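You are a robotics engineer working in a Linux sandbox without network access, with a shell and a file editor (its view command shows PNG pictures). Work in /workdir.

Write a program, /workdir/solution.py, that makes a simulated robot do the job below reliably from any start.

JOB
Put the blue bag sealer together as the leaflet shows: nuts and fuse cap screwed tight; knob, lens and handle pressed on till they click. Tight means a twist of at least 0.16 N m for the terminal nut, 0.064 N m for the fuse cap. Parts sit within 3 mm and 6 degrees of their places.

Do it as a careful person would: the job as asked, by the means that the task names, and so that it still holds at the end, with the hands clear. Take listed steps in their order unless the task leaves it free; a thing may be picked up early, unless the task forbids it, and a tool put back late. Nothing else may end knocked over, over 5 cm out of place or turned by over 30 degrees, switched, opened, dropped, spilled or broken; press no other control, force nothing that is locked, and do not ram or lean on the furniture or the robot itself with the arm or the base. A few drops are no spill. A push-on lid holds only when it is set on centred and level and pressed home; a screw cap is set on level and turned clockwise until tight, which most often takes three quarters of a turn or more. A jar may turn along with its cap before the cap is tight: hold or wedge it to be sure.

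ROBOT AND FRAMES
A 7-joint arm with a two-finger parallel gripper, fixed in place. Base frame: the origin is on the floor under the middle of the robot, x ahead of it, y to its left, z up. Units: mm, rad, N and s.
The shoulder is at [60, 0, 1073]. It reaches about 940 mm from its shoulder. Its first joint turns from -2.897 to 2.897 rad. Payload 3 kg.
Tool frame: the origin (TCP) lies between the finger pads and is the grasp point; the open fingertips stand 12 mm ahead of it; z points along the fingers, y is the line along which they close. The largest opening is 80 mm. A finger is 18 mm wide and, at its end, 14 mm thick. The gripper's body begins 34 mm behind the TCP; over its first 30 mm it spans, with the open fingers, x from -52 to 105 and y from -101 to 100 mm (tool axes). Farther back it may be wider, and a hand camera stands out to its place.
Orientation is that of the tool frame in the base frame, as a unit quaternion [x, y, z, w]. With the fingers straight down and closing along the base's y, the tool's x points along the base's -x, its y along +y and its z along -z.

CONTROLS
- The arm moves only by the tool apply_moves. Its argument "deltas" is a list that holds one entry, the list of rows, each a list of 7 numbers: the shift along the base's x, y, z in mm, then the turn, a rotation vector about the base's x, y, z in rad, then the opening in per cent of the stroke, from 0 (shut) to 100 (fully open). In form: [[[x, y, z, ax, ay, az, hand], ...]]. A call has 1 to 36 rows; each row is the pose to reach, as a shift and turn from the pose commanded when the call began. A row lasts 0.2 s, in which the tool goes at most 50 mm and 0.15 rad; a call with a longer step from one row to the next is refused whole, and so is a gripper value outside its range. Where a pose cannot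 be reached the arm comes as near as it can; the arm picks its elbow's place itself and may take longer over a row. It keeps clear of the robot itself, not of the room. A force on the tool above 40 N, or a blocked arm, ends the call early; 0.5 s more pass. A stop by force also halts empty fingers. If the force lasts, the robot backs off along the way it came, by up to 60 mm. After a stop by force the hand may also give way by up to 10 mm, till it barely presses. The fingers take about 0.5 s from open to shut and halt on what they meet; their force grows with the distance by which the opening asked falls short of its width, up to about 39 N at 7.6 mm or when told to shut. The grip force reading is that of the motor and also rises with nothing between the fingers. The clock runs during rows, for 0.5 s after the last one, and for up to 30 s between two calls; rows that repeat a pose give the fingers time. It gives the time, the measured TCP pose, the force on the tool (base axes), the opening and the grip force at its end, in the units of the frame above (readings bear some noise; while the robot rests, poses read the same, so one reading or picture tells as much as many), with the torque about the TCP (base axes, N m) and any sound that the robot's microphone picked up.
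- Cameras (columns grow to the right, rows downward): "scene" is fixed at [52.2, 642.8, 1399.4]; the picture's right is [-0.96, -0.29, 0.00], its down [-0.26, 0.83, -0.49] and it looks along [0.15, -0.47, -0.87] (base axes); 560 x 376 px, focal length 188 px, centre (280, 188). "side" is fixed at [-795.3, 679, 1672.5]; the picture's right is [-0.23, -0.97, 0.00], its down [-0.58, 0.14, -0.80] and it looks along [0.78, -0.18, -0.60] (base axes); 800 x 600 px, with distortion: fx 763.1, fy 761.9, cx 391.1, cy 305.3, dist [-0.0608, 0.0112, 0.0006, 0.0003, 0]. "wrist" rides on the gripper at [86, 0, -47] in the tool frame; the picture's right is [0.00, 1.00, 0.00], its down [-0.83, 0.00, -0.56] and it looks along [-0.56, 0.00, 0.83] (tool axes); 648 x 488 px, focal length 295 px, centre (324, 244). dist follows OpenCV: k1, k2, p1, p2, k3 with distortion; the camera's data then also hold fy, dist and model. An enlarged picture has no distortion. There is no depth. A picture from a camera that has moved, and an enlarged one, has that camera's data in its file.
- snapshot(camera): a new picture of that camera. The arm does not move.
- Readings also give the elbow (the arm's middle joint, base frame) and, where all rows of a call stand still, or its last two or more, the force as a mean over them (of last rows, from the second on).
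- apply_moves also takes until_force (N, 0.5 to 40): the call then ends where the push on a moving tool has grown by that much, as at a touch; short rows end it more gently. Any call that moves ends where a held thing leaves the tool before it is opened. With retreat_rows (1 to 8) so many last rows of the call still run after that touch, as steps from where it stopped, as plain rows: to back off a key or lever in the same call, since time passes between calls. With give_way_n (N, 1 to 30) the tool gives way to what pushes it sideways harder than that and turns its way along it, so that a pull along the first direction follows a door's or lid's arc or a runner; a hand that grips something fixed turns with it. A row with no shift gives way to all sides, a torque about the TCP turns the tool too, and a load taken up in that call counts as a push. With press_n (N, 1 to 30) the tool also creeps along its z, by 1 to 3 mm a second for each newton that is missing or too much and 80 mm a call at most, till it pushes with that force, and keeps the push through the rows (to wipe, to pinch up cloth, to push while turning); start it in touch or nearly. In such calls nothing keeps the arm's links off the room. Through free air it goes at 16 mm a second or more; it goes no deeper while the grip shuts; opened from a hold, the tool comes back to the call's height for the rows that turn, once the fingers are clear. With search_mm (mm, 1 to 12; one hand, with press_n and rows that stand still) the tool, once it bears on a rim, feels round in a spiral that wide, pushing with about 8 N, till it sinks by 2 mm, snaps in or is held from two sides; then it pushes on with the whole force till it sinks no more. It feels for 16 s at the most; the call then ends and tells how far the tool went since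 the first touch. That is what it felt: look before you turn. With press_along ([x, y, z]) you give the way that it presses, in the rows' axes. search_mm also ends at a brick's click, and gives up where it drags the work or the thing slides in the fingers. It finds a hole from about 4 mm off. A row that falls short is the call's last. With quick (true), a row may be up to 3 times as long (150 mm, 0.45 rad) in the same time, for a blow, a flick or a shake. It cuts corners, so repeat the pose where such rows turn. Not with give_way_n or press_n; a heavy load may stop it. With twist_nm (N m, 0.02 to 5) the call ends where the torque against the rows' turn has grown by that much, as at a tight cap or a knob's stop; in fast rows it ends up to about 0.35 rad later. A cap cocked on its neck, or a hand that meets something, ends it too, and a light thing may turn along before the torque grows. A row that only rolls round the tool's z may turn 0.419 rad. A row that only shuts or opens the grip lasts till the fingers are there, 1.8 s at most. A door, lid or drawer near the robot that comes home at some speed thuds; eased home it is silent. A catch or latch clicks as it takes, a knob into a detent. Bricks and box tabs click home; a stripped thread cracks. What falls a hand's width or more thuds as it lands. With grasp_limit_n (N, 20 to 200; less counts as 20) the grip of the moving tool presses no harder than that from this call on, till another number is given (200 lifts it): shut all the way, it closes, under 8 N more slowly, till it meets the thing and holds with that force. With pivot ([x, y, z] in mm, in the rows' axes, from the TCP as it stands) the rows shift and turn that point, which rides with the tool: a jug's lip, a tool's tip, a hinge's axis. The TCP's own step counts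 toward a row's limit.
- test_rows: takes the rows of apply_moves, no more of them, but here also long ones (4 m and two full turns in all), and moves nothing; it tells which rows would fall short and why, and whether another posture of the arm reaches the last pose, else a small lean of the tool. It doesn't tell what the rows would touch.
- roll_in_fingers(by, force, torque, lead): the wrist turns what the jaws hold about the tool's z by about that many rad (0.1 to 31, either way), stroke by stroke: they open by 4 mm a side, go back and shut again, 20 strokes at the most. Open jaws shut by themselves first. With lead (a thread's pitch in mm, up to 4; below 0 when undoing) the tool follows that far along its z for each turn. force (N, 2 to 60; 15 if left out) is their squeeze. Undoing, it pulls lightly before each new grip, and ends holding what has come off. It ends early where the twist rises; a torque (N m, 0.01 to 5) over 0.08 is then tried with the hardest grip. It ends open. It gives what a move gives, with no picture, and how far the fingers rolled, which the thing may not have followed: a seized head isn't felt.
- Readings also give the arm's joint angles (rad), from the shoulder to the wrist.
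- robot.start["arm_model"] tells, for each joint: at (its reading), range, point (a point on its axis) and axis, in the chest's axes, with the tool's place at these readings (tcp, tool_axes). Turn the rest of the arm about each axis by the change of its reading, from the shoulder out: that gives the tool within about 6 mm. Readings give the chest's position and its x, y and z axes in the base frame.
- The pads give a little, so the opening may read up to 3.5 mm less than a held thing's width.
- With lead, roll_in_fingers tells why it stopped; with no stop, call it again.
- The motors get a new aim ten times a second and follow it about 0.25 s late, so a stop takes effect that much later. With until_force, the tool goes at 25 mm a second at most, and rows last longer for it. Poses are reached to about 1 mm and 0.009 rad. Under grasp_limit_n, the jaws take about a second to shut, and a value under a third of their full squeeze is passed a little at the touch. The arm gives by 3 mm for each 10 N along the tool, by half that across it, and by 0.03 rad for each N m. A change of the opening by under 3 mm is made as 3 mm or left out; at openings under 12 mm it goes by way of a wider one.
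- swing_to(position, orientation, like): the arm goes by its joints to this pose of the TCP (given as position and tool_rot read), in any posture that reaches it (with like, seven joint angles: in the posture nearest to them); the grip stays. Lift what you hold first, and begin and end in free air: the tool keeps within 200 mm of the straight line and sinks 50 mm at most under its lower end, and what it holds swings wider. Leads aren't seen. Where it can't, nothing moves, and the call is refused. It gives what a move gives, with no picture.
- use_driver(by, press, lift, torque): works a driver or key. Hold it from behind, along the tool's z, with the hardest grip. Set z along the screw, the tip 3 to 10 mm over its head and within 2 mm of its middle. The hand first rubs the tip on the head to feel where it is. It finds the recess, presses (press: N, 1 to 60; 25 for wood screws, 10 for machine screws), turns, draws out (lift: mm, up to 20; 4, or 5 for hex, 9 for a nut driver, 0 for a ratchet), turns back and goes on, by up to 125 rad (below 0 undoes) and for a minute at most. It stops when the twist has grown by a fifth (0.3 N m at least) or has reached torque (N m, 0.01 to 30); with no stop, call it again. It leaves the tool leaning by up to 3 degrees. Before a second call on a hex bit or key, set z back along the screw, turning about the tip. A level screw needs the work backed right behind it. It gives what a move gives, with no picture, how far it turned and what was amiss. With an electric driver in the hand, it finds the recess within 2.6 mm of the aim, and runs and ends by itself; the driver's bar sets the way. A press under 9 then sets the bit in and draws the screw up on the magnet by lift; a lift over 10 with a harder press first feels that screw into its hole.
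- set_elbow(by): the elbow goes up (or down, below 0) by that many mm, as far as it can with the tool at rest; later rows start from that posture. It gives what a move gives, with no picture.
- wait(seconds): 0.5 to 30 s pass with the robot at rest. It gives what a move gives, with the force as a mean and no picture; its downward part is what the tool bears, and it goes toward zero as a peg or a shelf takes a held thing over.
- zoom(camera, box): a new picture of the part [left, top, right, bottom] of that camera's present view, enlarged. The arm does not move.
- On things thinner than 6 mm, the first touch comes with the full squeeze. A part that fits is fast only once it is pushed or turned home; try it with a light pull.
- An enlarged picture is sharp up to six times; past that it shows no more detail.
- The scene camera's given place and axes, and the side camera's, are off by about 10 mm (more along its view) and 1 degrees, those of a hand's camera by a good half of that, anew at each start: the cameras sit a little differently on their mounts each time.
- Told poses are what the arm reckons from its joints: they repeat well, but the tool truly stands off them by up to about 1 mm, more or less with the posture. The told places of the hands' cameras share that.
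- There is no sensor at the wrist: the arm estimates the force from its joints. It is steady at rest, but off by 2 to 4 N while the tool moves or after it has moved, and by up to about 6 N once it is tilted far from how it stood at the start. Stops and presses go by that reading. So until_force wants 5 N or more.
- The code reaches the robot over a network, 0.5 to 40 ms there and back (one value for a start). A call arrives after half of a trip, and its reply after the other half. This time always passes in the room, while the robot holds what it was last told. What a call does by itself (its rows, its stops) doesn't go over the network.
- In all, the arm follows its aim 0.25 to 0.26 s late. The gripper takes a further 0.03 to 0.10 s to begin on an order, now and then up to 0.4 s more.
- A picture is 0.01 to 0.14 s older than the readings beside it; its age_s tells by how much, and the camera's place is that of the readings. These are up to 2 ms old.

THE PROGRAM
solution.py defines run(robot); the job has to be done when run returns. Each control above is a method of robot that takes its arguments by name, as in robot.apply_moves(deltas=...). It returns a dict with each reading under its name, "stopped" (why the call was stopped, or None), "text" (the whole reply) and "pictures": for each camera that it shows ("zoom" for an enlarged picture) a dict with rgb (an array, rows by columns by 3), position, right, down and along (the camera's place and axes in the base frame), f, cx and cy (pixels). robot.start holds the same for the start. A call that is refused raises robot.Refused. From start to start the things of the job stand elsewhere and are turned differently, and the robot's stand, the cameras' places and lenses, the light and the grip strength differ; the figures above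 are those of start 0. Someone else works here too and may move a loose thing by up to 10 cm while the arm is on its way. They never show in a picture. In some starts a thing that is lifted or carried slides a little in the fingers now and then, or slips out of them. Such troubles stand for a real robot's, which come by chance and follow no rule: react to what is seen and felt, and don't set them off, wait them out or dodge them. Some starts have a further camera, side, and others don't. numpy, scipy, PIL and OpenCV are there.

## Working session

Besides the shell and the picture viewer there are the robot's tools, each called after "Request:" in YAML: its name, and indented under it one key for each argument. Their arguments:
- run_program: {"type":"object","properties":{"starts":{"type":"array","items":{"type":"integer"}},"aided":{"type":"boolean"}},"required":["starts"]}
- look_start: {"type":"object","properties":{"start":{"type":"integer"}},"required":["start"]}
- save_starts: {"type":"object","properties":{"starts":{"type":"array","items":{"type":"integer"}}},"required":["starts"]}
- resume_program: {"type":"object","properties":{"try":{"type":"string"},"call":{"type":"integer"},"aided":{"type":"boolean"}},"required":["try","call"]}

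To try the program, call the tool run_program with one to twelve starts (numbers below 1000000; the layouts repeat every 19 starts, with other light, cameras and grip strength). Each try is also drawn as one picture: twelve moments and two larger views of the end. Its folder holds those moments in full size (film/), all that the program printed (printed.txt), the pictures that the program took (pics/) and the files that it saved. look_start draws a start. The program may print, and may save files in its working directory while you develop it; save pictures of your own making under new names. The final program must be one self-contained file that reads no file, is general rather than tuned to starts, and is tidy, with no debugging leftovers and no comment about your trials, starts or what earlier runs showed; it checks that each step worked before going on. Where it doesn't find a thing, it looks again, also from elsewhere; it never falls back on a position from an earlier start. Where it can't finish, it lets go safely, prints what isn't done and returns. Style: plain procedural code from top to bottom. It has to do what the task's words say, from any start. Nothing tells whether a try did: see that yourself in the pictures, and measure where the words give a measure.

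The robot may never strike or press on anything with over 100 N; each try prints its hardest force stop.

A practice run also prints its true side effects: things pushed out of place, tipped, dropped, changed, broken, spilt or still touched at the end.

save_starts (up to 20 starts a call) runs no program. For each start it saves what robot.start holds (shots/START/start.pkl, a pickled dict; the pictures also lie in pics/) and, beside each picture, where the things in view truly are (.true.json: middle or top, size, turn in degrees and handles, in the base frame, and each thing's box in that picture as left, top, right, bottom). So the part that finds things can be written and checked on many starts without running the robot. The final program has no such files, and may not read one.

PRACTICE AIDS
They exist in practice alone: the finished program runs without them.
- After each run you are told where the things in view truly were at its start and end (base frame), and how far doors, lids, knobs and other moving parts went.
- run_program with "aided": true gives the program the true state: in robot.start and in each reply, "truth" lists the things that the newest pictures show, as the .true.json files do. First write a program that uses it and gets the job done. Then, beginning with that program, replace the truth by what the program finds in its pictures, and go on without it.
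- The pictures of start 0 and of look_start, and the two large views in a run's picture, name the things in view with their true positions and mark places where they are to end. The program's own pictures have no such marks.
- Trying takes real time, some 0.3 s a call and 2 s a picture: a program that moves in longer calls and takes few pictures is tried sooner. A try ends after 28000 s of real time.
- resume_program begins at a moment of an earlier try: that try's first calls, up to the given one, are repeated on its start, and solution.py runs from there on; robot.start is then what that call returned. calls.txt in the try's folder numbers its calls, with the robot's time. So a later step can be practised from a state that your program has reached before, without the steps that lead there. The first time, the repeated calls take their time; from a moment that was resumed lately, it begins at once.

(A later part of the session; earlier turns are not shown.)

```bash
cd /workdir && cat src/34_finding.py src/36_hunting.py
```

```text
# ---------------------------------------------------------------- finding a thing in pictures

PLAN_CELL = 1.5


def likeness(colours, name):
    middle, spread = COLOURS[FACES[name][0]]
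    return np.exp(-0.5 * (((colours - np.float32(middle)) / np.float32(spread)) ** 2).sum(axis=-1))


def face_mask(name, turn):
    """The thing's top face drawn on a grid of plan cells round its origin, and that grid."""
    patches = FACES[name][2]
    reach = int(max(np.hypot(abs(x) + a, abs(y) + b) for x, y, a, b, _ in patches) / PLAN_CELL) + 3
    grid = np.dstack(np.meshgrid(*[np.arange(-reach, reach + 1) * PLAN_CELL] * 2))
    turned = grid @ level_pose((0, 0, 0), turn)[:2, :2]
    outside = [np.linalg.norm(np.maximum(np.abs(turned - (x, y)) - (a - corner, b - corner), 0), axis=2) - corner
               for x, y, a, b, corner in patches]
    return np.clip(0.5 - np.min(outside, axis=0) / PLAN_CELL, 0, 1).astype(np.float32), grid


def face_size(name):
    return max(np.hypot(abs(x) + a, abs(y) + b) for x, y, a, b, _ in FACES[name][2])


def likely_poses(name, views, frame, area, turn_range, count):
    """Level poses on the frame's x-y plane where both the colour and the outline of the top face show."""
    total, weight = 0.0, 1e-3
    for view in views:
        plans = [plan_view(view, frame @ pose((0, 0, FACES[name][1])), *area, PLAN_CELL, layer)
                 for layer in ("colours", "tones")]
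        shown = plans[0][1][..., None].astype(np.float32)
        total = total + shown * np.dstack([likeness(plans[0][0], name), edge_field(plans[1][0], 1.2)])
        weight = weight + shown
    layers = cv2.split(total / weight)
    step = min(0.3, 6.0 / face_size(name))
    limit = min(turn_range, PERIODS[name] / 2, np.pi / 2) if name != "pin" else 0.0
    turns = np.linspace(-limit, limit, 2 * int(np.ceil(limit / step)) + 1)
    scores = []
    for turn in turns:
        mask = face_mask(name, turn)[0]
        dy, dx = np.gradient(cv2.GaussianBlur(mask, (0, 0), 0.7))
        rim = (dx ** 2 + dy ** 2).sum()
        colour, straight, slanted = (cv2.filter2D(layer, -1, kernel, borderType=cv2.BORDER_CONSTANT) for layer, kernel
                                     in zip(layers, (mask / mask.sum(), (dx ** 2 - dy ** 2) / rim, 2 * dx * dy / rim)))
        scores.append(colour * np.maximum(straight + slanted, 0))
    best, chosen, poses = np.max(scores, axis=0), np.argmax(scores, axis=0), []
    for _ in range(count):
        _, score, _, (column, row) = cv2.minMaxLoc(best)
        if score < 0.01:
            break
        poses.append(frame @ level_pose((*(area[0] + PLAN_CELL * np.array([column, row])), 0), turns[chosen[row, column]]))
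        cv2.circle(best, (column, row), int(12 / PLAN_CELL), 0, -1)
    return poses


def inner_points(name, count):
    """About so many points inside the thing, where it has its colour."""
    mask, grid = face_mask(name, 0.0)
    points = grid[mask > 0.99]
    points = points[np.random.default_rng(0).permutation(len(points))[:count]]
    return np.c_[points, np.full(len(points), 0.7 * FACES[name][1])]


def colour_share(name, T, views):
    """How well the thing has its colour, in the view that shows this best."""
    points, shares = apply(T, inner_points(name, 300)), [0.0]
    for view in views:
        pixels = project(view, points)
        shown = in_picture(view, pixels) & (sample(view["free"], pixels) > 254)
        if shown.mean() > 0.25:
            shares.append(float(likeness(sample(view["colours"], pixels[shown]), name).mean()))
    return max(shares)


def facing(views, T, count):
    """The views that have the thing nearest to their middle."""
    def off_axis(view):
        local = apply(inverse(view["camera"]), T[:3, 3])
        return np.arctan2(np.linalg.norm(local[:2]), local[2])
    return sorted(views, key=off_axis)[:count]


def flipped(name, T):
    return T @ pose(2 * MIDDLES[name], (np.pi, 0, 0))


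def righted(name, T):
    """The same pose, told with the thing's upright as near to the vertical as its symmetry allows."""
    if name in REVERSIBLE and T[2, 2] < -0.3:
        T = flipped(name, T)
    if name == "pin":
        return T @ pose(turn=(0, np.arctan2(T[2, 0], T[2, 2]), 0))
    if not PERIODS[name] and abs(T[2, 2]) < 0.999:
        return T @ pose(turn=(0, 0, np.arctan2(T[2, 1], T[2, 0])))
    return T


def telling_turns(name):
    """For each of the thing's axes, whether a turn about it shows."""
    return np.array([True, name != "pin", PERIODS[name] > 0])


def pin_down(name, guess, views, span=(6, 6, 4), turn_range=0.03, screens=()):
    """The pose of a thing that lies near the guess, and how sure that is (0 to 1).
    One view tells little about height, and the trays' rims tell nothing; there it is left as it is."""
    plumb, rise = np.abs(guess[2, :3]), len(views) > 1 and name not in ("tray", "rack")
    slack = np.where(plumb > 0.9, 0.03, 0.001) if plumb.max() > 0.9998 else np.full(3, 0.05)
    count = int(np.ceil(turn_range * np.abs(BODIES[name]).max() / 3)) * telling_turns(name)[plumb.argmax()]
    turns = np.outer(np.arange(-count, count + 1) * turn_range / max(count, 1), UP)
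    frame = level_pose(guess[:3, 3], yaw_of(guess))
    T = scan(SHAPES[name], guess, views, np.multiply(span, (1, 1, rise)), 2.0, turns, screens, frame)
    T, share = fit(SHAPES[name], T, views, (*np.where(plumb > 0.9, 3 * rise, 3), *slack * telling_turns(name)),
                   screens=screens, ends=6.0 if name in LONG else 0.0)
    return righted(name, T), share * min(1.0, colour_share(name, T, views) / 0.2)


def find(name, views, frame, area, turn_range, doubts=()):
    """The best pose for the thing on the frame's x-y plane, and how sure that is.
    Each doubt is a place and the amount by which a find there counts less."""
    best = (None, 0.0)
    for guess in likely_poses(name, views, frame, area, turn_range, 5 + len(doubts) // 2):
        if name == "pin":
            found = [pin_down(name, guess, facing(views, guess, 3), (4, 4, 4), turn_range)]
        else:
            flips = (0, np.pi) if PERIODS[name] > np.pi else (0,)
            found = [pin_down(name, guess @ pose(turn=(0, 0, flip)), facing(views, guess, 3),
                              turn_range=min(0.15, 3 / face_size(name))) for flip in flips]
        for T, sure in found:
            sure -= sum(doubt for place, doubt in doubts if np.linalg.norm(T[:2, 3] - place[:2]) < 12)
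            best = (T, sure) if sure > best[1] else best
    return best


# ---------------------------------------------------------------- finding a part that may lie any way up

MAP_CELL = 3.0
MAP_LOW, MAP_HIGH = np.array([-800.0, -450.0]), np.array([800.0, 350.0])

# How high and how far back a part can lie, in the case's frame.
HIGHEST, FARTHEST = 125.0, 150.0

# The ways a part can come to rest: its turn, and after how many half turns about the vertical it looks the same.
FLAT, ON_SIDE, ON_BACK, ON_END = (0, 0, 0), (np.pi / 2, 0, 0), (np.pi, 0, 0), (0, np.pi / 2, 0)
ROUND_RESTS = [(FLAT, 0), (ON_END, 2), (ON_BACK, 0)]
RESTS = {
    "bar": [(FLAT, 1), (ON_SIDE, 1)], "rail": [(FLAT, 1), (ON_SIDE, 1)], "element": [(FLAT, 1)],
    "cover": [(FLAT, 1), (ON_SIDE, 2), (ON_BACK, 1)], "fuse": [(FLAT, 0), (ON_END, 1)],
    "nut": ROUND_RESTS, "cap": ROUND_RESTS, "knob": ROUND_RESTS, "lens": ROUND_RESTS,
    "arm": [(FLAT, 2), (ON_SIDE, 2), ((-np.pi / 2, 0, 0), 2)], "pin": [((0, 0, -np.pi / 2), 2), (ON_SIDE, 0)],
    "handle": [(FLAT, 1), (ON_SIDE, 2), (ON_BACK, 1), (ON_END, 2)],
}


def height_map(points, radius):
    """The greatest height of the points (in the case's frame) within the radius of each cell."""
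    points = points[((points[:, :2] > MAP_LOW) & (points[:, :2] < MAP_HIGH)).all(axis=1)]
    columns, rows = np.round((points[:, :2] - MAP_LOW) / MAP_CELL).astype(int).T
    heights = np.zeros(((MAP_HIGH - MAP_LOW) / MAP_CELL).astype(int)[::-1] + 2, np.float32)
    np.maximum.at(heights, (rows, columns), points[:, 2])
    size = 2 * max(1, round(radius / MAP_CELL)) + 1
    return cv2.dilate(heights, cv2.getStructuringElement(cv2.MORPH_ELLIPSE, (size, size)))


def height_at(heights, spots):
    return sample(heights, np.round((spots - MAP_LOW) / MAP_CELL))


def resting_poses(name, rest, yaw, spots, heights):
    """The part's poses with its middle over each of the spots, as it lies on the two highest things under it."""
    body = apply(pose(turn=rest), BODIES[name] - MIDDLES[name])
    half = body[:, 0].max()
    stations = np.linspace(4 - half, half - 4, 2 * int(np.ceil(half / 10))) * (half > 15)
    underside = [body[np.abs(body[:, 0] - station) < 5 + 10 * (half < 15), 2].min() for station in stations]
    needed = height_at(heights, spots[:, None] + np.outer(stations, (np.cos(yaw), np.sin(yaw)))) - underside
    left, right = grid_of(*np.split(np.arange(len(stations)), 2)).T
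    slopes = (needed[:, right] - needed[:, left]) / np.maximum(stations[right] - stations[left], 1)
    levels = needed[:, left] - slopes * stations[left]
    slope = np.take_along_axis(slopes, levels.argmax(axis=1)[:, None], axis=1)
    poses = np.tile(np.eye(4), (len(spots), 1, 1))
    pitched = Rotation.from_rotvec(-np.arctan(slope) * (0, 1, 0)).as_matrix()
    poses[:, :3, :3] = level_pose((0, 0, 0), yaw)[:3, :3] @ pitched @ pose(turn=rest)[:3, :3]
    poses[:, :3, 3] = np.c_[spots, levels.max(axis=1)] - poses[:, :3, :3] @ MIDDLES[name]
    return poses


def rough_scores(name, poses, views, fields, inner):
    """How well each of many like poses has edges where the part has its outline, and its colour inside."""
    edges, colour, weight = 0.0, 0.0, 0.5
    for view, (field, likely) in zip(views, fields):
        eye = apply(inverse(poses[len(poses) // 2]), view["camera"][:3, 3])
        points, ways, _ = outline(SHAPES[name], eye, 3.0)
        shown = np.flatnonzero(~hidden(SHAPES[name], points, eye, -0.12))
        shown = shown[np.linspace(0, len(shown) - 1, min(len(shown), 40)).astype(int)]
        local = (inverse(view["camera"]) @ poses).astype(np.float32).transpose(1, 0, 2).reshape(-1, 4)
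        points = np.c_[np.vstack([points[shown], inner]), np.ones(len(shown) + len(inner))]
        x, y, z = (local @ np.float32(points.T)).reshape(4, len(poses), -1)[:3]
        dx, dy, dz = (local[:, :3] @ np.float32(ways[shown].T)).reshape(4, len(poses), -1)[:3]
        x, y, count = x / np.maximum(z, 1), y / np.maximum(z, 1), len(shown)
        dx, dy = dx - x[:, :count] * dz, dy - y[:, :count] * dz
        columns, rows = (np.float32(view["f"]) * ray + np.float32(centre) for ray, centre in zip((x, y), view["centre"]))
        found = cv2.remap(field, columns[:, :count], rows[:, :count], cv2.INTER_NEAREST)
        along = (found[..., 0] * (dy * dy - dx * dx) - 2 * found[..., 1] * dx * dy) / (dx * dx + dy * dy + 1e-3)
        edges, weight = edges + along.mean(axis=1), weight + found[..., 2].mean(axis=1)
        colour = colour + cv2.remap(likely, columns[:, count:], rows[:, count:], cv2.INTER_NEAREST).mean(axis=1)
    return edges / weight * np.clip(colour / weight / 0.3, 0.1, 1.0)


def likely_rests(name, views, frame, points, centre, radius):
    """The resting poses round the centre (in the frame) that suit the views best, each of them different."""
    cell, inner, found, fields = 4.0 if name in LONG else 2.5, inner_points(name, 12), [], []
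    for view in views:
        scale = view["f"] / np.linalg.norm(view["camera"][:3, 3] - apply(frame, (*centre, 0)))
        field = np.dstack([edge_field(view["tones"], max(1.0, 0.6 * cell * scale)), np.ones_like(view["free"])])
        free = np.float32(view["free"] > 0)
        fields.append((np.float32(field) * free[..., None], likeness(view["colours"], name) * free))
    for rest, period in RESTS[name]:
        half, width, _ = apply(pose(turn=rest), BODIES[name] - MIDDLES[name]).max(axis=0)
        heights = height_map(apply(inverse(frame), points), 3 if name in ("element", "pin") else min(half, width) - 4)
        along, across = (step * np.arange(-(radius // step), radius // step + 1) for step in (max(cell, half / 12), cell))
        grid = grid_of(along, across)
        grid = grid[np.hypot(*grid.T) <= radius]
        for yaw in np.arange(0, period * np.pi + 1e-6, min(0.3, cell / half)):
            poses = resting_poses(name, rest, yaw, centre + grid @ level_pose((0, 0, 0), -yaw)[:2, :2], heights)
            poses = frame @ poses[(poses[:, 1, 3] < FARTHEST) & (poses[:, 2, 3] < HIGHEST) & (np.abs(poses[:, 2, 0]) < 0.5 + abs(rest[1]))]
            scores = rough_scores(name, poses, views, fields, inner) if len(poses) else np.zeros(0)
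            found += [(scores[best], poses[best], rest) for best in np.argsort(-scores)[:3 if period else 30]]
    chosen = []
    for _, T, rest in sorted(found, key=lambda candidate: -candidate[0]):
        middle = apply(T, MIDDLES[name])
        alike = [other for other, its_rest in chosen if its_rest == rest
                 and np.linalg.norm(apply(other, MIDDLES[name]) - middle) < (25 if name in LONG else 8)]
        if all((T[:3, :3] * other[:3, :3]).sum() < 2.9 for other in alike) and len(alike) < 3 and len(chosen) < 16:
            chosen.append((T, rest))
    return [T for T, _ in chosen]


def overlap_share(name, T, others):
    """How much of the part would lie inside the other things (pairs of shape and pose)."""
    inside = np.zeros(1, bool)
    for shape, place in others:
        points = apply(inverse(place) @ T, inner_points(name, 60))
        inside = inside | hidden(shape, points, points + 1e-3, -0.3)
    return inside.mean()


def credit(name, T, views, others):
    """How much a find's score counts: less if it is mostly hidden. A black part's edges are faint, but it has to look dark."""
    shown, whole = (sum(len(seen_edges(view, SHAPES[name], T, 3.0, screens)["points"]) for view in views) for screens in (others, ()))
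    lightest = max(np.median(sample(view["colours"], project(view, apply(T, inner_points(name, 100))))[:, 0]) for view in views)
    return min(1.0, 2 * shown / max(whole, 1)) * (np.clip(-lightest / 0.25, 0.4, 1.3) if FACES[name][0] == "black" else 1.0)


def settle(name, guess, views, screens):
    """Like pin_down, for a part that may be propped up on something."""
    T, sure = pin_down(name, guess, views, (4, 4, 4), 0.04 if name in LONG else 0.15, screens)
    pitch, roll = (0.03, 0.2) if name in LONG else (0.25, 0.25)
    tilts = grid_of(roll * np.arange(-2, 3), pitch * np.arange(-2, 3), [0])
    frame = level_pose(apply(T, MIDDLES[name]), yaw_of(guess) if abs(guess[2, 0]) < 0.9 else 0)
    propped = scan(SHAPES[name], T, views, (4, 4, 6), 2.0, tilts, screens, frame)
    propped, better = pin_down(name, propped, views, (0, 0, 0), 0.0, screens)
    return (propped, better - 0.06) if better - 0.06 > sure else (T, sure)


def way_up(T, views, screens):
    """The pose of a nut that seems upright, turned over if its collar shows on top; the collar's edges are faint."""
    (_, upright), (over, share) = (pin_down("nut", guess, views, (4, 4, 8), 0.0, screens) for guess in (T, flipped("nut", T)))
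    return over if share > upright - 0.21 and share > SURE else T


def hunt(name, views, frame, points, others, centre, radius, doubts=()):
    """The best pose for the part round the centre, lying on the points and clear of the others; and how sure that is."""
    found = []
    for guess in likely_rests(name, views, frame, points, centre, radius):
        found.append(pin_down(name, guess, views, (4, 4, 4), 0.04 if name in LONG else 0.15, others))

    def merit(candidate):
        T, sure = candidate
        sunk = max(0.0, frame[2, 3] - 3 - apply(T, BODIES[name])[:, 2].min())
        doubted = sum(doubt for place, doubt in doubts if np.linalg.norm(T[:2, 3] - place[:2]) < 12)
        return T, sure * credit(name, T, views, others) - overlap_share(name, T, others) - 0.05 * sunk - doubted

    found = sorted(map(merit, found), key=lambda candidate: -candidate[1])[:4]
    found += [merit(settle(name, T, views, others)) for T, _ in found]
    T, sure = max(found, key=lambda candidate: candidate[1], default=(frame, 0.0))
    return way_up(T, views, others) if name == "nut" and T[2, 2] > 0.8 else T, sure
```

```bash
cd /workdir && cat src/40_robot.py src/45_space.py src/50_survey.py
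```

```text
# ---------------------------------------------------------------- moving the arm
# "job" is a dict with the robot, its last reading, the opening it was last told, and what is known so far.

SHOULDER = np.array([60.0, 0.0, 1073.0])
FINGERTIP = 12.0
TRAVEL_HEIGHT = 160.0
TOUCH = 8.0


class Trouble(Exception):
    """A step did not work out."""


def hand_pose(place, heading, pitch=0.0):
    """Fingers down, with the camera looking along the heading; pitch turns the camera's view downward."""
    return level_pose(place, heading) @ pose(turn=(0, np.pi + pitch, 0))


def shifted(T, shift):
    return pose(shift) @ T


def raised(T, height):
    return shifted(T, (0, 0, height))


def backed(T, distance):
    return T @ pose((0, 0, -distance))


def tilt_of(T):
    """The angle between a thing's upright and the vertical."""
    return np.arccos(np.clip(T[2, 2], -1, 1))


def heading_of(T):
    return np.arctan2(-T[0, 1], T[1, 1])


def azimuth_of(place):
    return np.arctan2(place[1] - SHOULDER[1], place[0] - SHOULDER[0])


def wrist_angle(T):
    """The hand's heading against the arm's, counted from the middle of the last joint's range."""
    return wrap(heading_of(T) - azimuth_of(T[:3, 3]) - np.pi / 4)


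def within_reach(T):
    outward = T[:3, 3] - SHOULDER
    wrist = outward - 207 * T[:3, 2] - 88 * unit(outward - T[:3, 2] * (outward @ T[:3, 2]))
    ahead, aside, _ = level_pose((0, 0, 0), -azimuth_of(T[:3, 3]))[:3, :3] @ T[:3, 2]
    return 215 < np.linalg.norm(wrist) < 708 and ahead < 0.55 and abs(wrist_angle(T)) + abs(aside) < 2.75


def tool_pose(job):
    T = pose(job["reading"]["position"])
    T[:3, :3] = Rotation.from_quat(job["reading"]["tool_rot"]).as_matrix()
    return T


def path_between(start, end, pace, turn_pace, wound=0.0):
    """Poses from start to end, turning the way round that the wrist can go.
    Wound is by how many whole turns the wrist's angle at the start differs from what the pose tells."""
    shift = end[:3, 3] - start[:3, 3]
    spin = wrist_angle(end) - wrist_angle(start) - 2 * np.pi * wound + wrap(azimuth_of(end[:3, 3]) - azimuth_of(start[:3, 3]))
    lean = turn_of(inverse(start) @ level_pose((0, 0, 0), -spin) @ end)
    count = max(1, int(np.ceil(max(np.linalg.norm(shift) / pace, np.hypot(spin, np.linalg.norm(lean)) / turn_pace))))
    poses = []
    for share in np.arange(1, count + 1) / count:
        T = level_pose((0, 0, 0), share * spin) @ start @ pose(turn=share * lean)
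        T[:3, 3] = start[:3, 3] + share * shift
        poses.append(T)
    return poses


def command(job, control, **arguments):
    job["reading"] = getattr(job["robot"], control)(**arguments)
    job["clicked"] |= any(sound in job["reading"]["text"] for sound in ("snap", "click"))
    return job["reading"]


def follow(job, poses, **options):
    """Goes through the poses, one to a row. Returns whether it got through without a stop."""
    while poses:
        here, rows = tool_pose(job), []
        step = poses[0] @ inverse(here)
        if np.linalg.norm(poses[0][:3, 3] - here[:3, 3]) > 49 or np.linalg.norm(turn_of(step)) > 0.149:
            return False
        for T in poses[:36]:
            turn = turn_of(T @ inverse(here))
            if np.linalg.norm(turn) > 2.8:
                break
            rows.append([float(value) for value in (*(T[:3, 3] - here[:3, 3]), *turn, job["opening"])])
        if command(job, "apply_moves", deltas=[rows], **options)["stopped"]:
            return False
        poses = poses[len(rows):]
    return True


def move(job, *targets, pace=40.0, turn_pace=0.12, **options):
    """Goes through the target poses at the pace (mm a row). Returns whether it got there without a stop."""
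    poses, start = [], tool_pose(job)
    wound = np.round((-job["reading"]["joint angles"][6] - np.pi / 4 - wrist_angle(start)) / (2 * np.pi))
    for target in targets:
        poses += path_between(start, target, pace, turn_pace, wound) + [target]
        start, wound = target, 0
    return follow(job, poses, **options)


def stay(job, rows, **options):
    return command(job, "apply_moves", deltas=[[[0.0] * 6 + [job["opening"]]] * rows], **options)


def set_opening(job, width, **options):
    """Opens or shuts the fingers to the width in mm; returns the width they come to."""
    job["opening"] = float(np.clip(100 * width / STROKE, 0, 100))
    return stay(job, 2, **options)["width"]


def at_height(job, T, height):
    """The pose straight above or below T, that far over the counter."""
    return raised(T, job["case"][2, 3] + height - T[2, 3])


def travel(job, target):
    """Goes to the target: straight if it is close by, else up, over everything on the counter, and down."""
    here = tool_pose(job)
    if np.linalg.norm(target[:2, 3] - here[:2, 3]) < 15 and np.linalg.norm(turn_of(inverse(here) @ target)) < 0.15:
        return move(job, target)
    stops = [at_height(job, T, TRAVEL_HEIGHT) for T in (here, target)]
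    return move(job, *[stop for stop, T in zip(stops, (here, target)) if stop[2, 3] > T[2, 3] + 1], target)


# ---------------------------------------------------------------- the hand camera

def told_camera(picture):
    T = pose(picture["position"])
    T[:3, :3] = Rotation.from_matrix(np.c_[picture["right"], picture["down"], picture["along"]]).as_matrix()
    return T


def take_view(job):
    """A picture from the hand camera, with all that is needed to measure in it."""
    picture = job["robot"].snapshot(camera="wrist")["pictures"]["wrist"]
    tool = told_camera(picture) @ inverse(job["told_mount"])
    view = {"rgb": picture["rgb"], "tones": tones_of(picture["rgb"]), "colours": colours_of(picture["rgb"]),
            "f": picture["f"], "centre": np.array([picture["cx"], picture["cy"]]) - 0.5,
            "tool": tool, "screens": [(finger_shape(job["reading"]["width"]), tool)]}
    set_mount([view], job["mount"])
    return view


def set_mount(views, mount):
    for view in views:
        view["camera"] = view["tool"] @ mount
        view["free"] = free_of_fingers(view)


def viewpoint(job, target, heading, pitch, distance):
    """The hand's pose from which the camera looks straight at the target."""
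    T = hand_pose((0, 0, 0), heading, pitch)
    camera = T @ job["mount"]
    return shifted(T, target - camera[:3, 3] - distance * camera[:3, 2])


# ---------------------------------------------------------------- keeping clear of things

MARGIN = 10.0


def other_things(job, part):
    """The name and pose of everything on the counter that has been found, other than the part."""
    return [("case", job["case"])] + [(thing["name"], thing["pose"]) for thing in job["things"]
                                      if thing is not part and thing["pose"] is not None]


def obstacles(job, part):
    """Points on everything, other than the part, that the hand has to keep clear of."""
    return np.vstack([job["backdrop"], *job["bumps"]] + [apply(T, BODIES[name]) for name, T in other_things(job, part)])


def around(points, place, radius):
    return points[np.hypot(*(points[:, :2] - place[:2]).T) < radius]


def hand_blocks(opening, shut=0.0):
    """The fingertips and fingers with the room that they sweep as they shut, the body and the camera:
    how far each spans in x and in y to either side, and its front in z."""
    return [(-9, 9, shut / 2, opening / 2 + 14, FINGERTIP), (-11, 11, shut / 2 + 4, opening / 2 + 28, -8),
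            (-35, 35, -101, 101, -38), (-52, 90, -45, 45, -46), (-52, 105, -45, 45, -57)]


def clearance(hand, opening, points, shut=0.0):
    """The least gap between the points and the hand as it comes in to that pose."""
    x, y, z = apply(inverse(hand), points).T
    return min(np.max([back - x, x - ahead, inner - np.abs(y), np.abs(y) - outer, z - front], axis=0).min(initial=99.0)
               for back, ahead, inner, outer, front in hand_blocks(opening, shut))


def lowest_point(hand, opening):
    """The height of the hand's lowest corner."""
    return min(apply(hand, grid_of((back, ahead), (-outer, outer), [front]))[:, 2].min()
               for back, ahead, _, outer, front in hand_blocks(opening))


def clear_height(job, hand, opening, points, margin=MARGIN):
    """The pose at which the hand, on its way straight up from there, is clear of everything by the margin."""
    points = around(points, hand[:3, 3], 230)
    hand = raised(hand, max(0.0, job["case"][2, 3] + 2 * margin - lowest_point(hand, opening)))
    for _ in range(60):
        gap = clearance(hand, opening, points)
        if gap > margin - 0.5:
            break
        hand = raised(hand, max(2.0, margin - gap))
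    return hand


def clear_with_load(job, part, hand, points):
    """The lowest pose straight above or below the hand's at which it and the held part are clear of everything."""
    frame = level_pose((*hand[:2, 3], 0), heading_of(hand))
    load = apply(inverse(frame) @ hand @ job["held"], BODIES[part["name"]][::5])
    local = apply(inverse(frame), around(points, hand[:3, 3], 260))
    below = ((local[:, :2] > load[:, :2].min(axis=0) - MARGIN) & (local[:, :2] < load[:, :2].max(axis=0) + MARGIN)).all(axis=1)
    ground = local[below, 2].max(initial=job["case"][2, 3] + RIM)
    return clear_height(job, raised(hand, ground + MARGIN - load[:, 2].min()), job["width"], points)


def transport(job, part, target):
    """Takes the held part to over the target, slowly and no higher than it takes to clear what is in the way."""
    here, points = tool_pose(job), obstacles(job, part)
    route = [here]
    if part["name"] in LONG and abs(wrist_angle(target) - wrist_angle(here)) > 1.6:
        route += path_between(here, shifted(target, here[:3, 3] - target[:3, 3]), 12, 0.06)
    route += path_between(route[-1], target, 12, 0.06)
    needed = np.array([clear_with_load(job, part, T, points)[2, 3] for T in route])
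    needed[[0, -1]] = np.maximum(needed[[0, -1]], (here[2, 3], target[2, 3]))
    heights = np.minimum(np.maximum.accumulate(needed), np.maximum.accumulate(needed[::-1])[::-1])
    poses = [here]
    for T, before, height, after in zip(route, np.r_[heights[0], heights], heights, np.r_[heights[1:], heights[-1]]):
        poses += path_between(poses[-1], raised(T, max(before, height, after) - T[2, 3]), 13, 0.07)
    return follow(job, poses[1:] + poses[-1:])


# ---------------------------------------------------------------- surveying the counter

SURE = 0.42

# Spots in the case's frame to look at, each with the hand's turn and pitch and the camera's distance.
OVERVIEW = [(340, -80, 0.0, 0.3, 270), (280, -70, 0.9, 0.1, 290), (90, 40, 1.5, 0.3, 330), (60, -80, -0.7, 0.2, 290),
            (-20, -70, 0.0, 0.0, 290), (-150, 10, 1.5, 0.3, 330), (-370, -70, 1.0, 0.25, 290), (-320, -70, 0.0, 0.2, 290)]

# Where in the case's frame things are looked for first, how high they lie, and how far they may be turned.
STRIP_TRAY = (((-560, -240), (-170, 120)), 12, 0.3)
FRONT = (((-250, -240), (250, -50)), 0, 0.5)
KNOB_TRAY = (((140, -240), (520, 120)), 3, np.pi)
HOMES = {"bar": STRIP_TRAY, "element": STRIP_TRAY, "cover": STRIP_TRAY, "rail": STRIP_TRAY, "arm": FRONT,
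         "nut": KNOB_TRAY, "stand": KNOB_TRAY, "fuse": KNOB_TRAY, "cap": KNOB_TRAY, "knob": KNOB_TRAY,
         "lens": KNOB_TRAY, "handle": KNOB_TRAY, "pin": (KNOB_TRAY[0], 18, 0.5),
         "tray": (KNOB_TRAY[0], 0, 0.5), "rack": (STRIP_TRAY[0], 0, 0.3)}


def named(job, name):
    return next(thing for thing in job["things"] if thing["name"] == name)


def find_case(job):
    """Sweeps the camera round the robot until it sees the case; returns the views taken."""
    first = azimuth_of(tool_pose(job)[:3, 3])
    way = 0.35 if first < 0.45 else -0.35
    views, points = [], np.zeros((0, 3))
    for step in (0, 1, 2, 3, 4, 1.5, -1, -2, -3):
        azimuth = np.clip(first + step * way, -2.5, 2.5)
        move(job, hand_pose(SHOULDER + (380 * np.cos(azimuth), 380 * np.sin(azimuth), -30), azimuth))
        views.append(take_view(job))
        if len(views) < 2:
            continue
        job["mount"] = mount_by_fingers(views, job["told_mount"])
        set_mount(views, job["mount"])
        points = np.vstack([points, matched_points(*views[-2:])])
        height = counter_height(points)
        if height is None:
            continue
        frame = level_pose((*SHOULDER[:2], height), azimuth - np.pi / 2)
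        T, sure = find("case", views[-3:], frame, ((-600, 200), (600, 900)), np.pi / 2)
        if sure > 0.55:
            job["case"] = T
            return views
    raise Trouble("the sealer's case is not in sight")


def look_at(job, x, y, z, turn, pitch, distance):
    """A view of a spot in the case's frame, from the front turned by that much."""
    target, heading = apply(job["case"], (x, y, z)), yaw_of(job["case"]) + np.pi / 2 + turn
    for extra in (0.0, 0.15, 0.3, -0.15, -0.3):
        T = viewpoint(job, target, heading, pitch + extra, distance)
        if within_reach(T):
            break
    travel(job, clear_height(job, T, STROKE, obstacles(job, None)))
    return take_view(job)


def look_over_counter(job, spots):
    """Takes views of the spots, beginning at the nearer end of their row."""
    here = apply(inverse(job["case"]), tool_pose(job)[:3, 3])
    if abs(spots[0][0] - here[0]) > abs(spots[-1][0] - here[0]):
        spots = spots[::-1]
    return [look_at(job, x, y, 0, *rest) for x, y, *rest in spots]


def spot_loose_things(job, views):
    """Looks for everything that is not fitted yet where it usually lies; the fuse stands in its stand."""
    loose = [thing for thing in job["things"] if not thing["done"]]
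    for thing in loose:
        thing["pose"] = None
    for thing in loose:
        area, height, turn_range = HOMES[thing["name"]]
        doubts = [(place, 0.12) for place in thing["missed"]]
        doubts += [(T[:3, 3], 1.0) for name, T in other_things(job, thing) if name == thing["name"]]
        if thing["name"] == "fuse" and thing["last"] is None and named(job, "stand")["pose"] is not None:
            thing["pose"] = named(job, "stand")["pose"].copy()
            continue
        T, sure = find(thing["name"], views, raised(job["case"], height), area, turn_range, doubts)
        thing["pose"] = T if sure > SURE else None


def survey(job):
    """Finds the case, settles the camera's mount and the counter's height, and finds the loose parts."""
    high_views = find_case(job)
    views = look_over_counter(job, OVERVIEW)
    matches = counter_matches(views, job["case"], np.array([-600, -240]), (560, 80))
    if len(matches) > 40:
        job["mount"], job["case"][2, 3] = mount_by_counter(views, matches, job["mount"], job["case"][2, 3])
    set_mount(views + high_views, job["mount"])
    job["case"], _ = pin_down("case", job["case"], facing(views, job["case"], 3), (6, 6, 0), 0.02)
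    marks = [matched_points(a, b) for a, b in zip(high_views + views, (high_views + views)[1:])]
    job["backdrop"] = apply(job["case"], backdrop_points(apply(inverse(job["case"]), np.vstack(marks))))
    job["overview"], job["counter"] = views, job["case"].copy()
    spot_loose_things(job, views)


def fitted_shapes(job):
    return [(SHAPES[part["name"]], part["pose"]) for part in job["parts"] if part["done"]]


def set_case(job, T):
    """Gives the case, and the parts that are fitted to it, a new pose."""
    for part in job["parts"]:
        if part["done"]:
            part["pose"] = T @ inverse(job["case"]) @ part["pose"]
    job["case"] = T


def see_case(job, view, others=()):
    """Corrects the pose of the case, which slides easily; returns whether it shows in the view."""
    shape, screens = SHAPES["case"], fitted_shapes(job) + list(others)
    turns = np.outer(np.linspace(-0.06, 0.06, 13), (0, 0, 1))
    T, share = fit_near_or_far(shape, job["case"], scan(shape, job["case"], [view], (12, 12, 0), 1.5, turns, screens),
                               view, (1, 1, 0.5, 0.0005, 0.0005, 0.003), screens)
    if share > 0.44:
        set_case(job, T)
    return share > 0.44


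def look_for_case(job):
    """Finds the case again after it has been moved."""
    for turn in (0.0, 0.5):
        views = look_over_counter(job, [(60, -40, turn - 0.6, 0.2, 320), (-40, -40, turn + 0.3, 0.1, 320)])
        T, sure = find("case", views, job["case"], ((-330, -250), (330, 250)), np.pi / 2)
        if sure > 0.4:
            set_case(job, T)
            return
    raise Trouble("the sealer's case is not in sight")


def look_again(job):
    """Takes the views of the first survey once more, beginning at the nearer end of their row."""
    views, here = [], tool_pose(job)[:3, 3]
    first, last = (np.linalg.norm(job["overview"][end]["tool"][:3, 3] - here) for end in (0, -1))
    for before in job["overview"][::1 if first < last else -1]:
        travel(job, before["tool"])
        views.append(take_view(job))
    return views


def hunt_round(job, part, views, spot, radius):
    """The best pose for the part within the radius of a spot in the case's frame, and how sure that is."""
    others = [(name, T) for name, T in other_things(job, part)
              if len(around(apply(inverse(job["case"]) @ T, BODIES[name]), spot, radius + face_size(part["name"]) + 40))]
    points = np.vstack([job["backdrop"] + 10 * HIGHEST * UP] + [apply(T, BODIES[name]) for name, T in others])
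    return hunt(part["name"], views, job["case"], points, [(SHAPES[name], T) for name, T in others], spot[:2], radius,
                [(place, 0.12) for place in part["missed"]])


def look_round(job, spot, distance):
    """Three views of a spot in the case's frame, from different sides."""
    views = [look_at(job, *spot, turn, pitch, distance) for turn, pitch in ((1.1, 0.3), (0.2, 0.1), (-0.8, 0.35))]
    if np.hypot(*spot[:2]) < 200 and distance > 250:
        see_case(job, views[1])
    return views


def confirm(job, part, T, sure):
    """Looks closely at what may be the part, to tell how it lies; returns whether it is the part."""
    if sure < 0.6 * SURE:
        return False
    spot = apply(inverse(job["case"]) @ T, MIDDLES[part["name"]])
    views = look_round(job, spot, 190 + 0.5 * face_size(part["name"]))
    T, sure = hunt_round(job, part, views, spot, 12 + 0.15 * face_size(part["name"]))
    if sure > SURE:
        part["pose"] = T
    else:
        part["missed"].append(T[:3, 3])
    return sure > SURE


def look_for(job, part):
    """Looks for a part that is not where it was thought to be: round where it last was, then all over the counter."""
    job["opening"] = 100.0
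    if part["last"] is not None:
        spot = apply(inverse(job["case"]), part["last"]) * (1, 1, 0)
        views = look_round(job, spot, 340)
        for radius in (70, 170, 170):
            if confirm(job, part, *hunt_round(job, part, views, spot, radius)):
                return
    for turn in (0.0, -0.5):
        views = look_over_counter(job, [(x, y, own + turn, *rest) for x, y, own, *rest in OVERVIEW]) if turn else look_again(job)
        if not see_case(job, facing(views, job["case"], 1)[0]):
            look_for_case(job)
        spot_loose_things(job, views)
        if part["pose"] is not None:
            return
        found = [hunt_round(job, part, facing(views, job["case"] @ pose(spot), 3), spot, 170)
                 for spot in grid_of(np.arange(-480, 481, 240), (-130, 80), [0])]
        if any(confirm(job, part, *candidate) for candidate in sorted(found, key=lambda candidate: -candidate[1])[:3]):
            return
    raise Trouble(f"the {part['label']} is not in sight")
```

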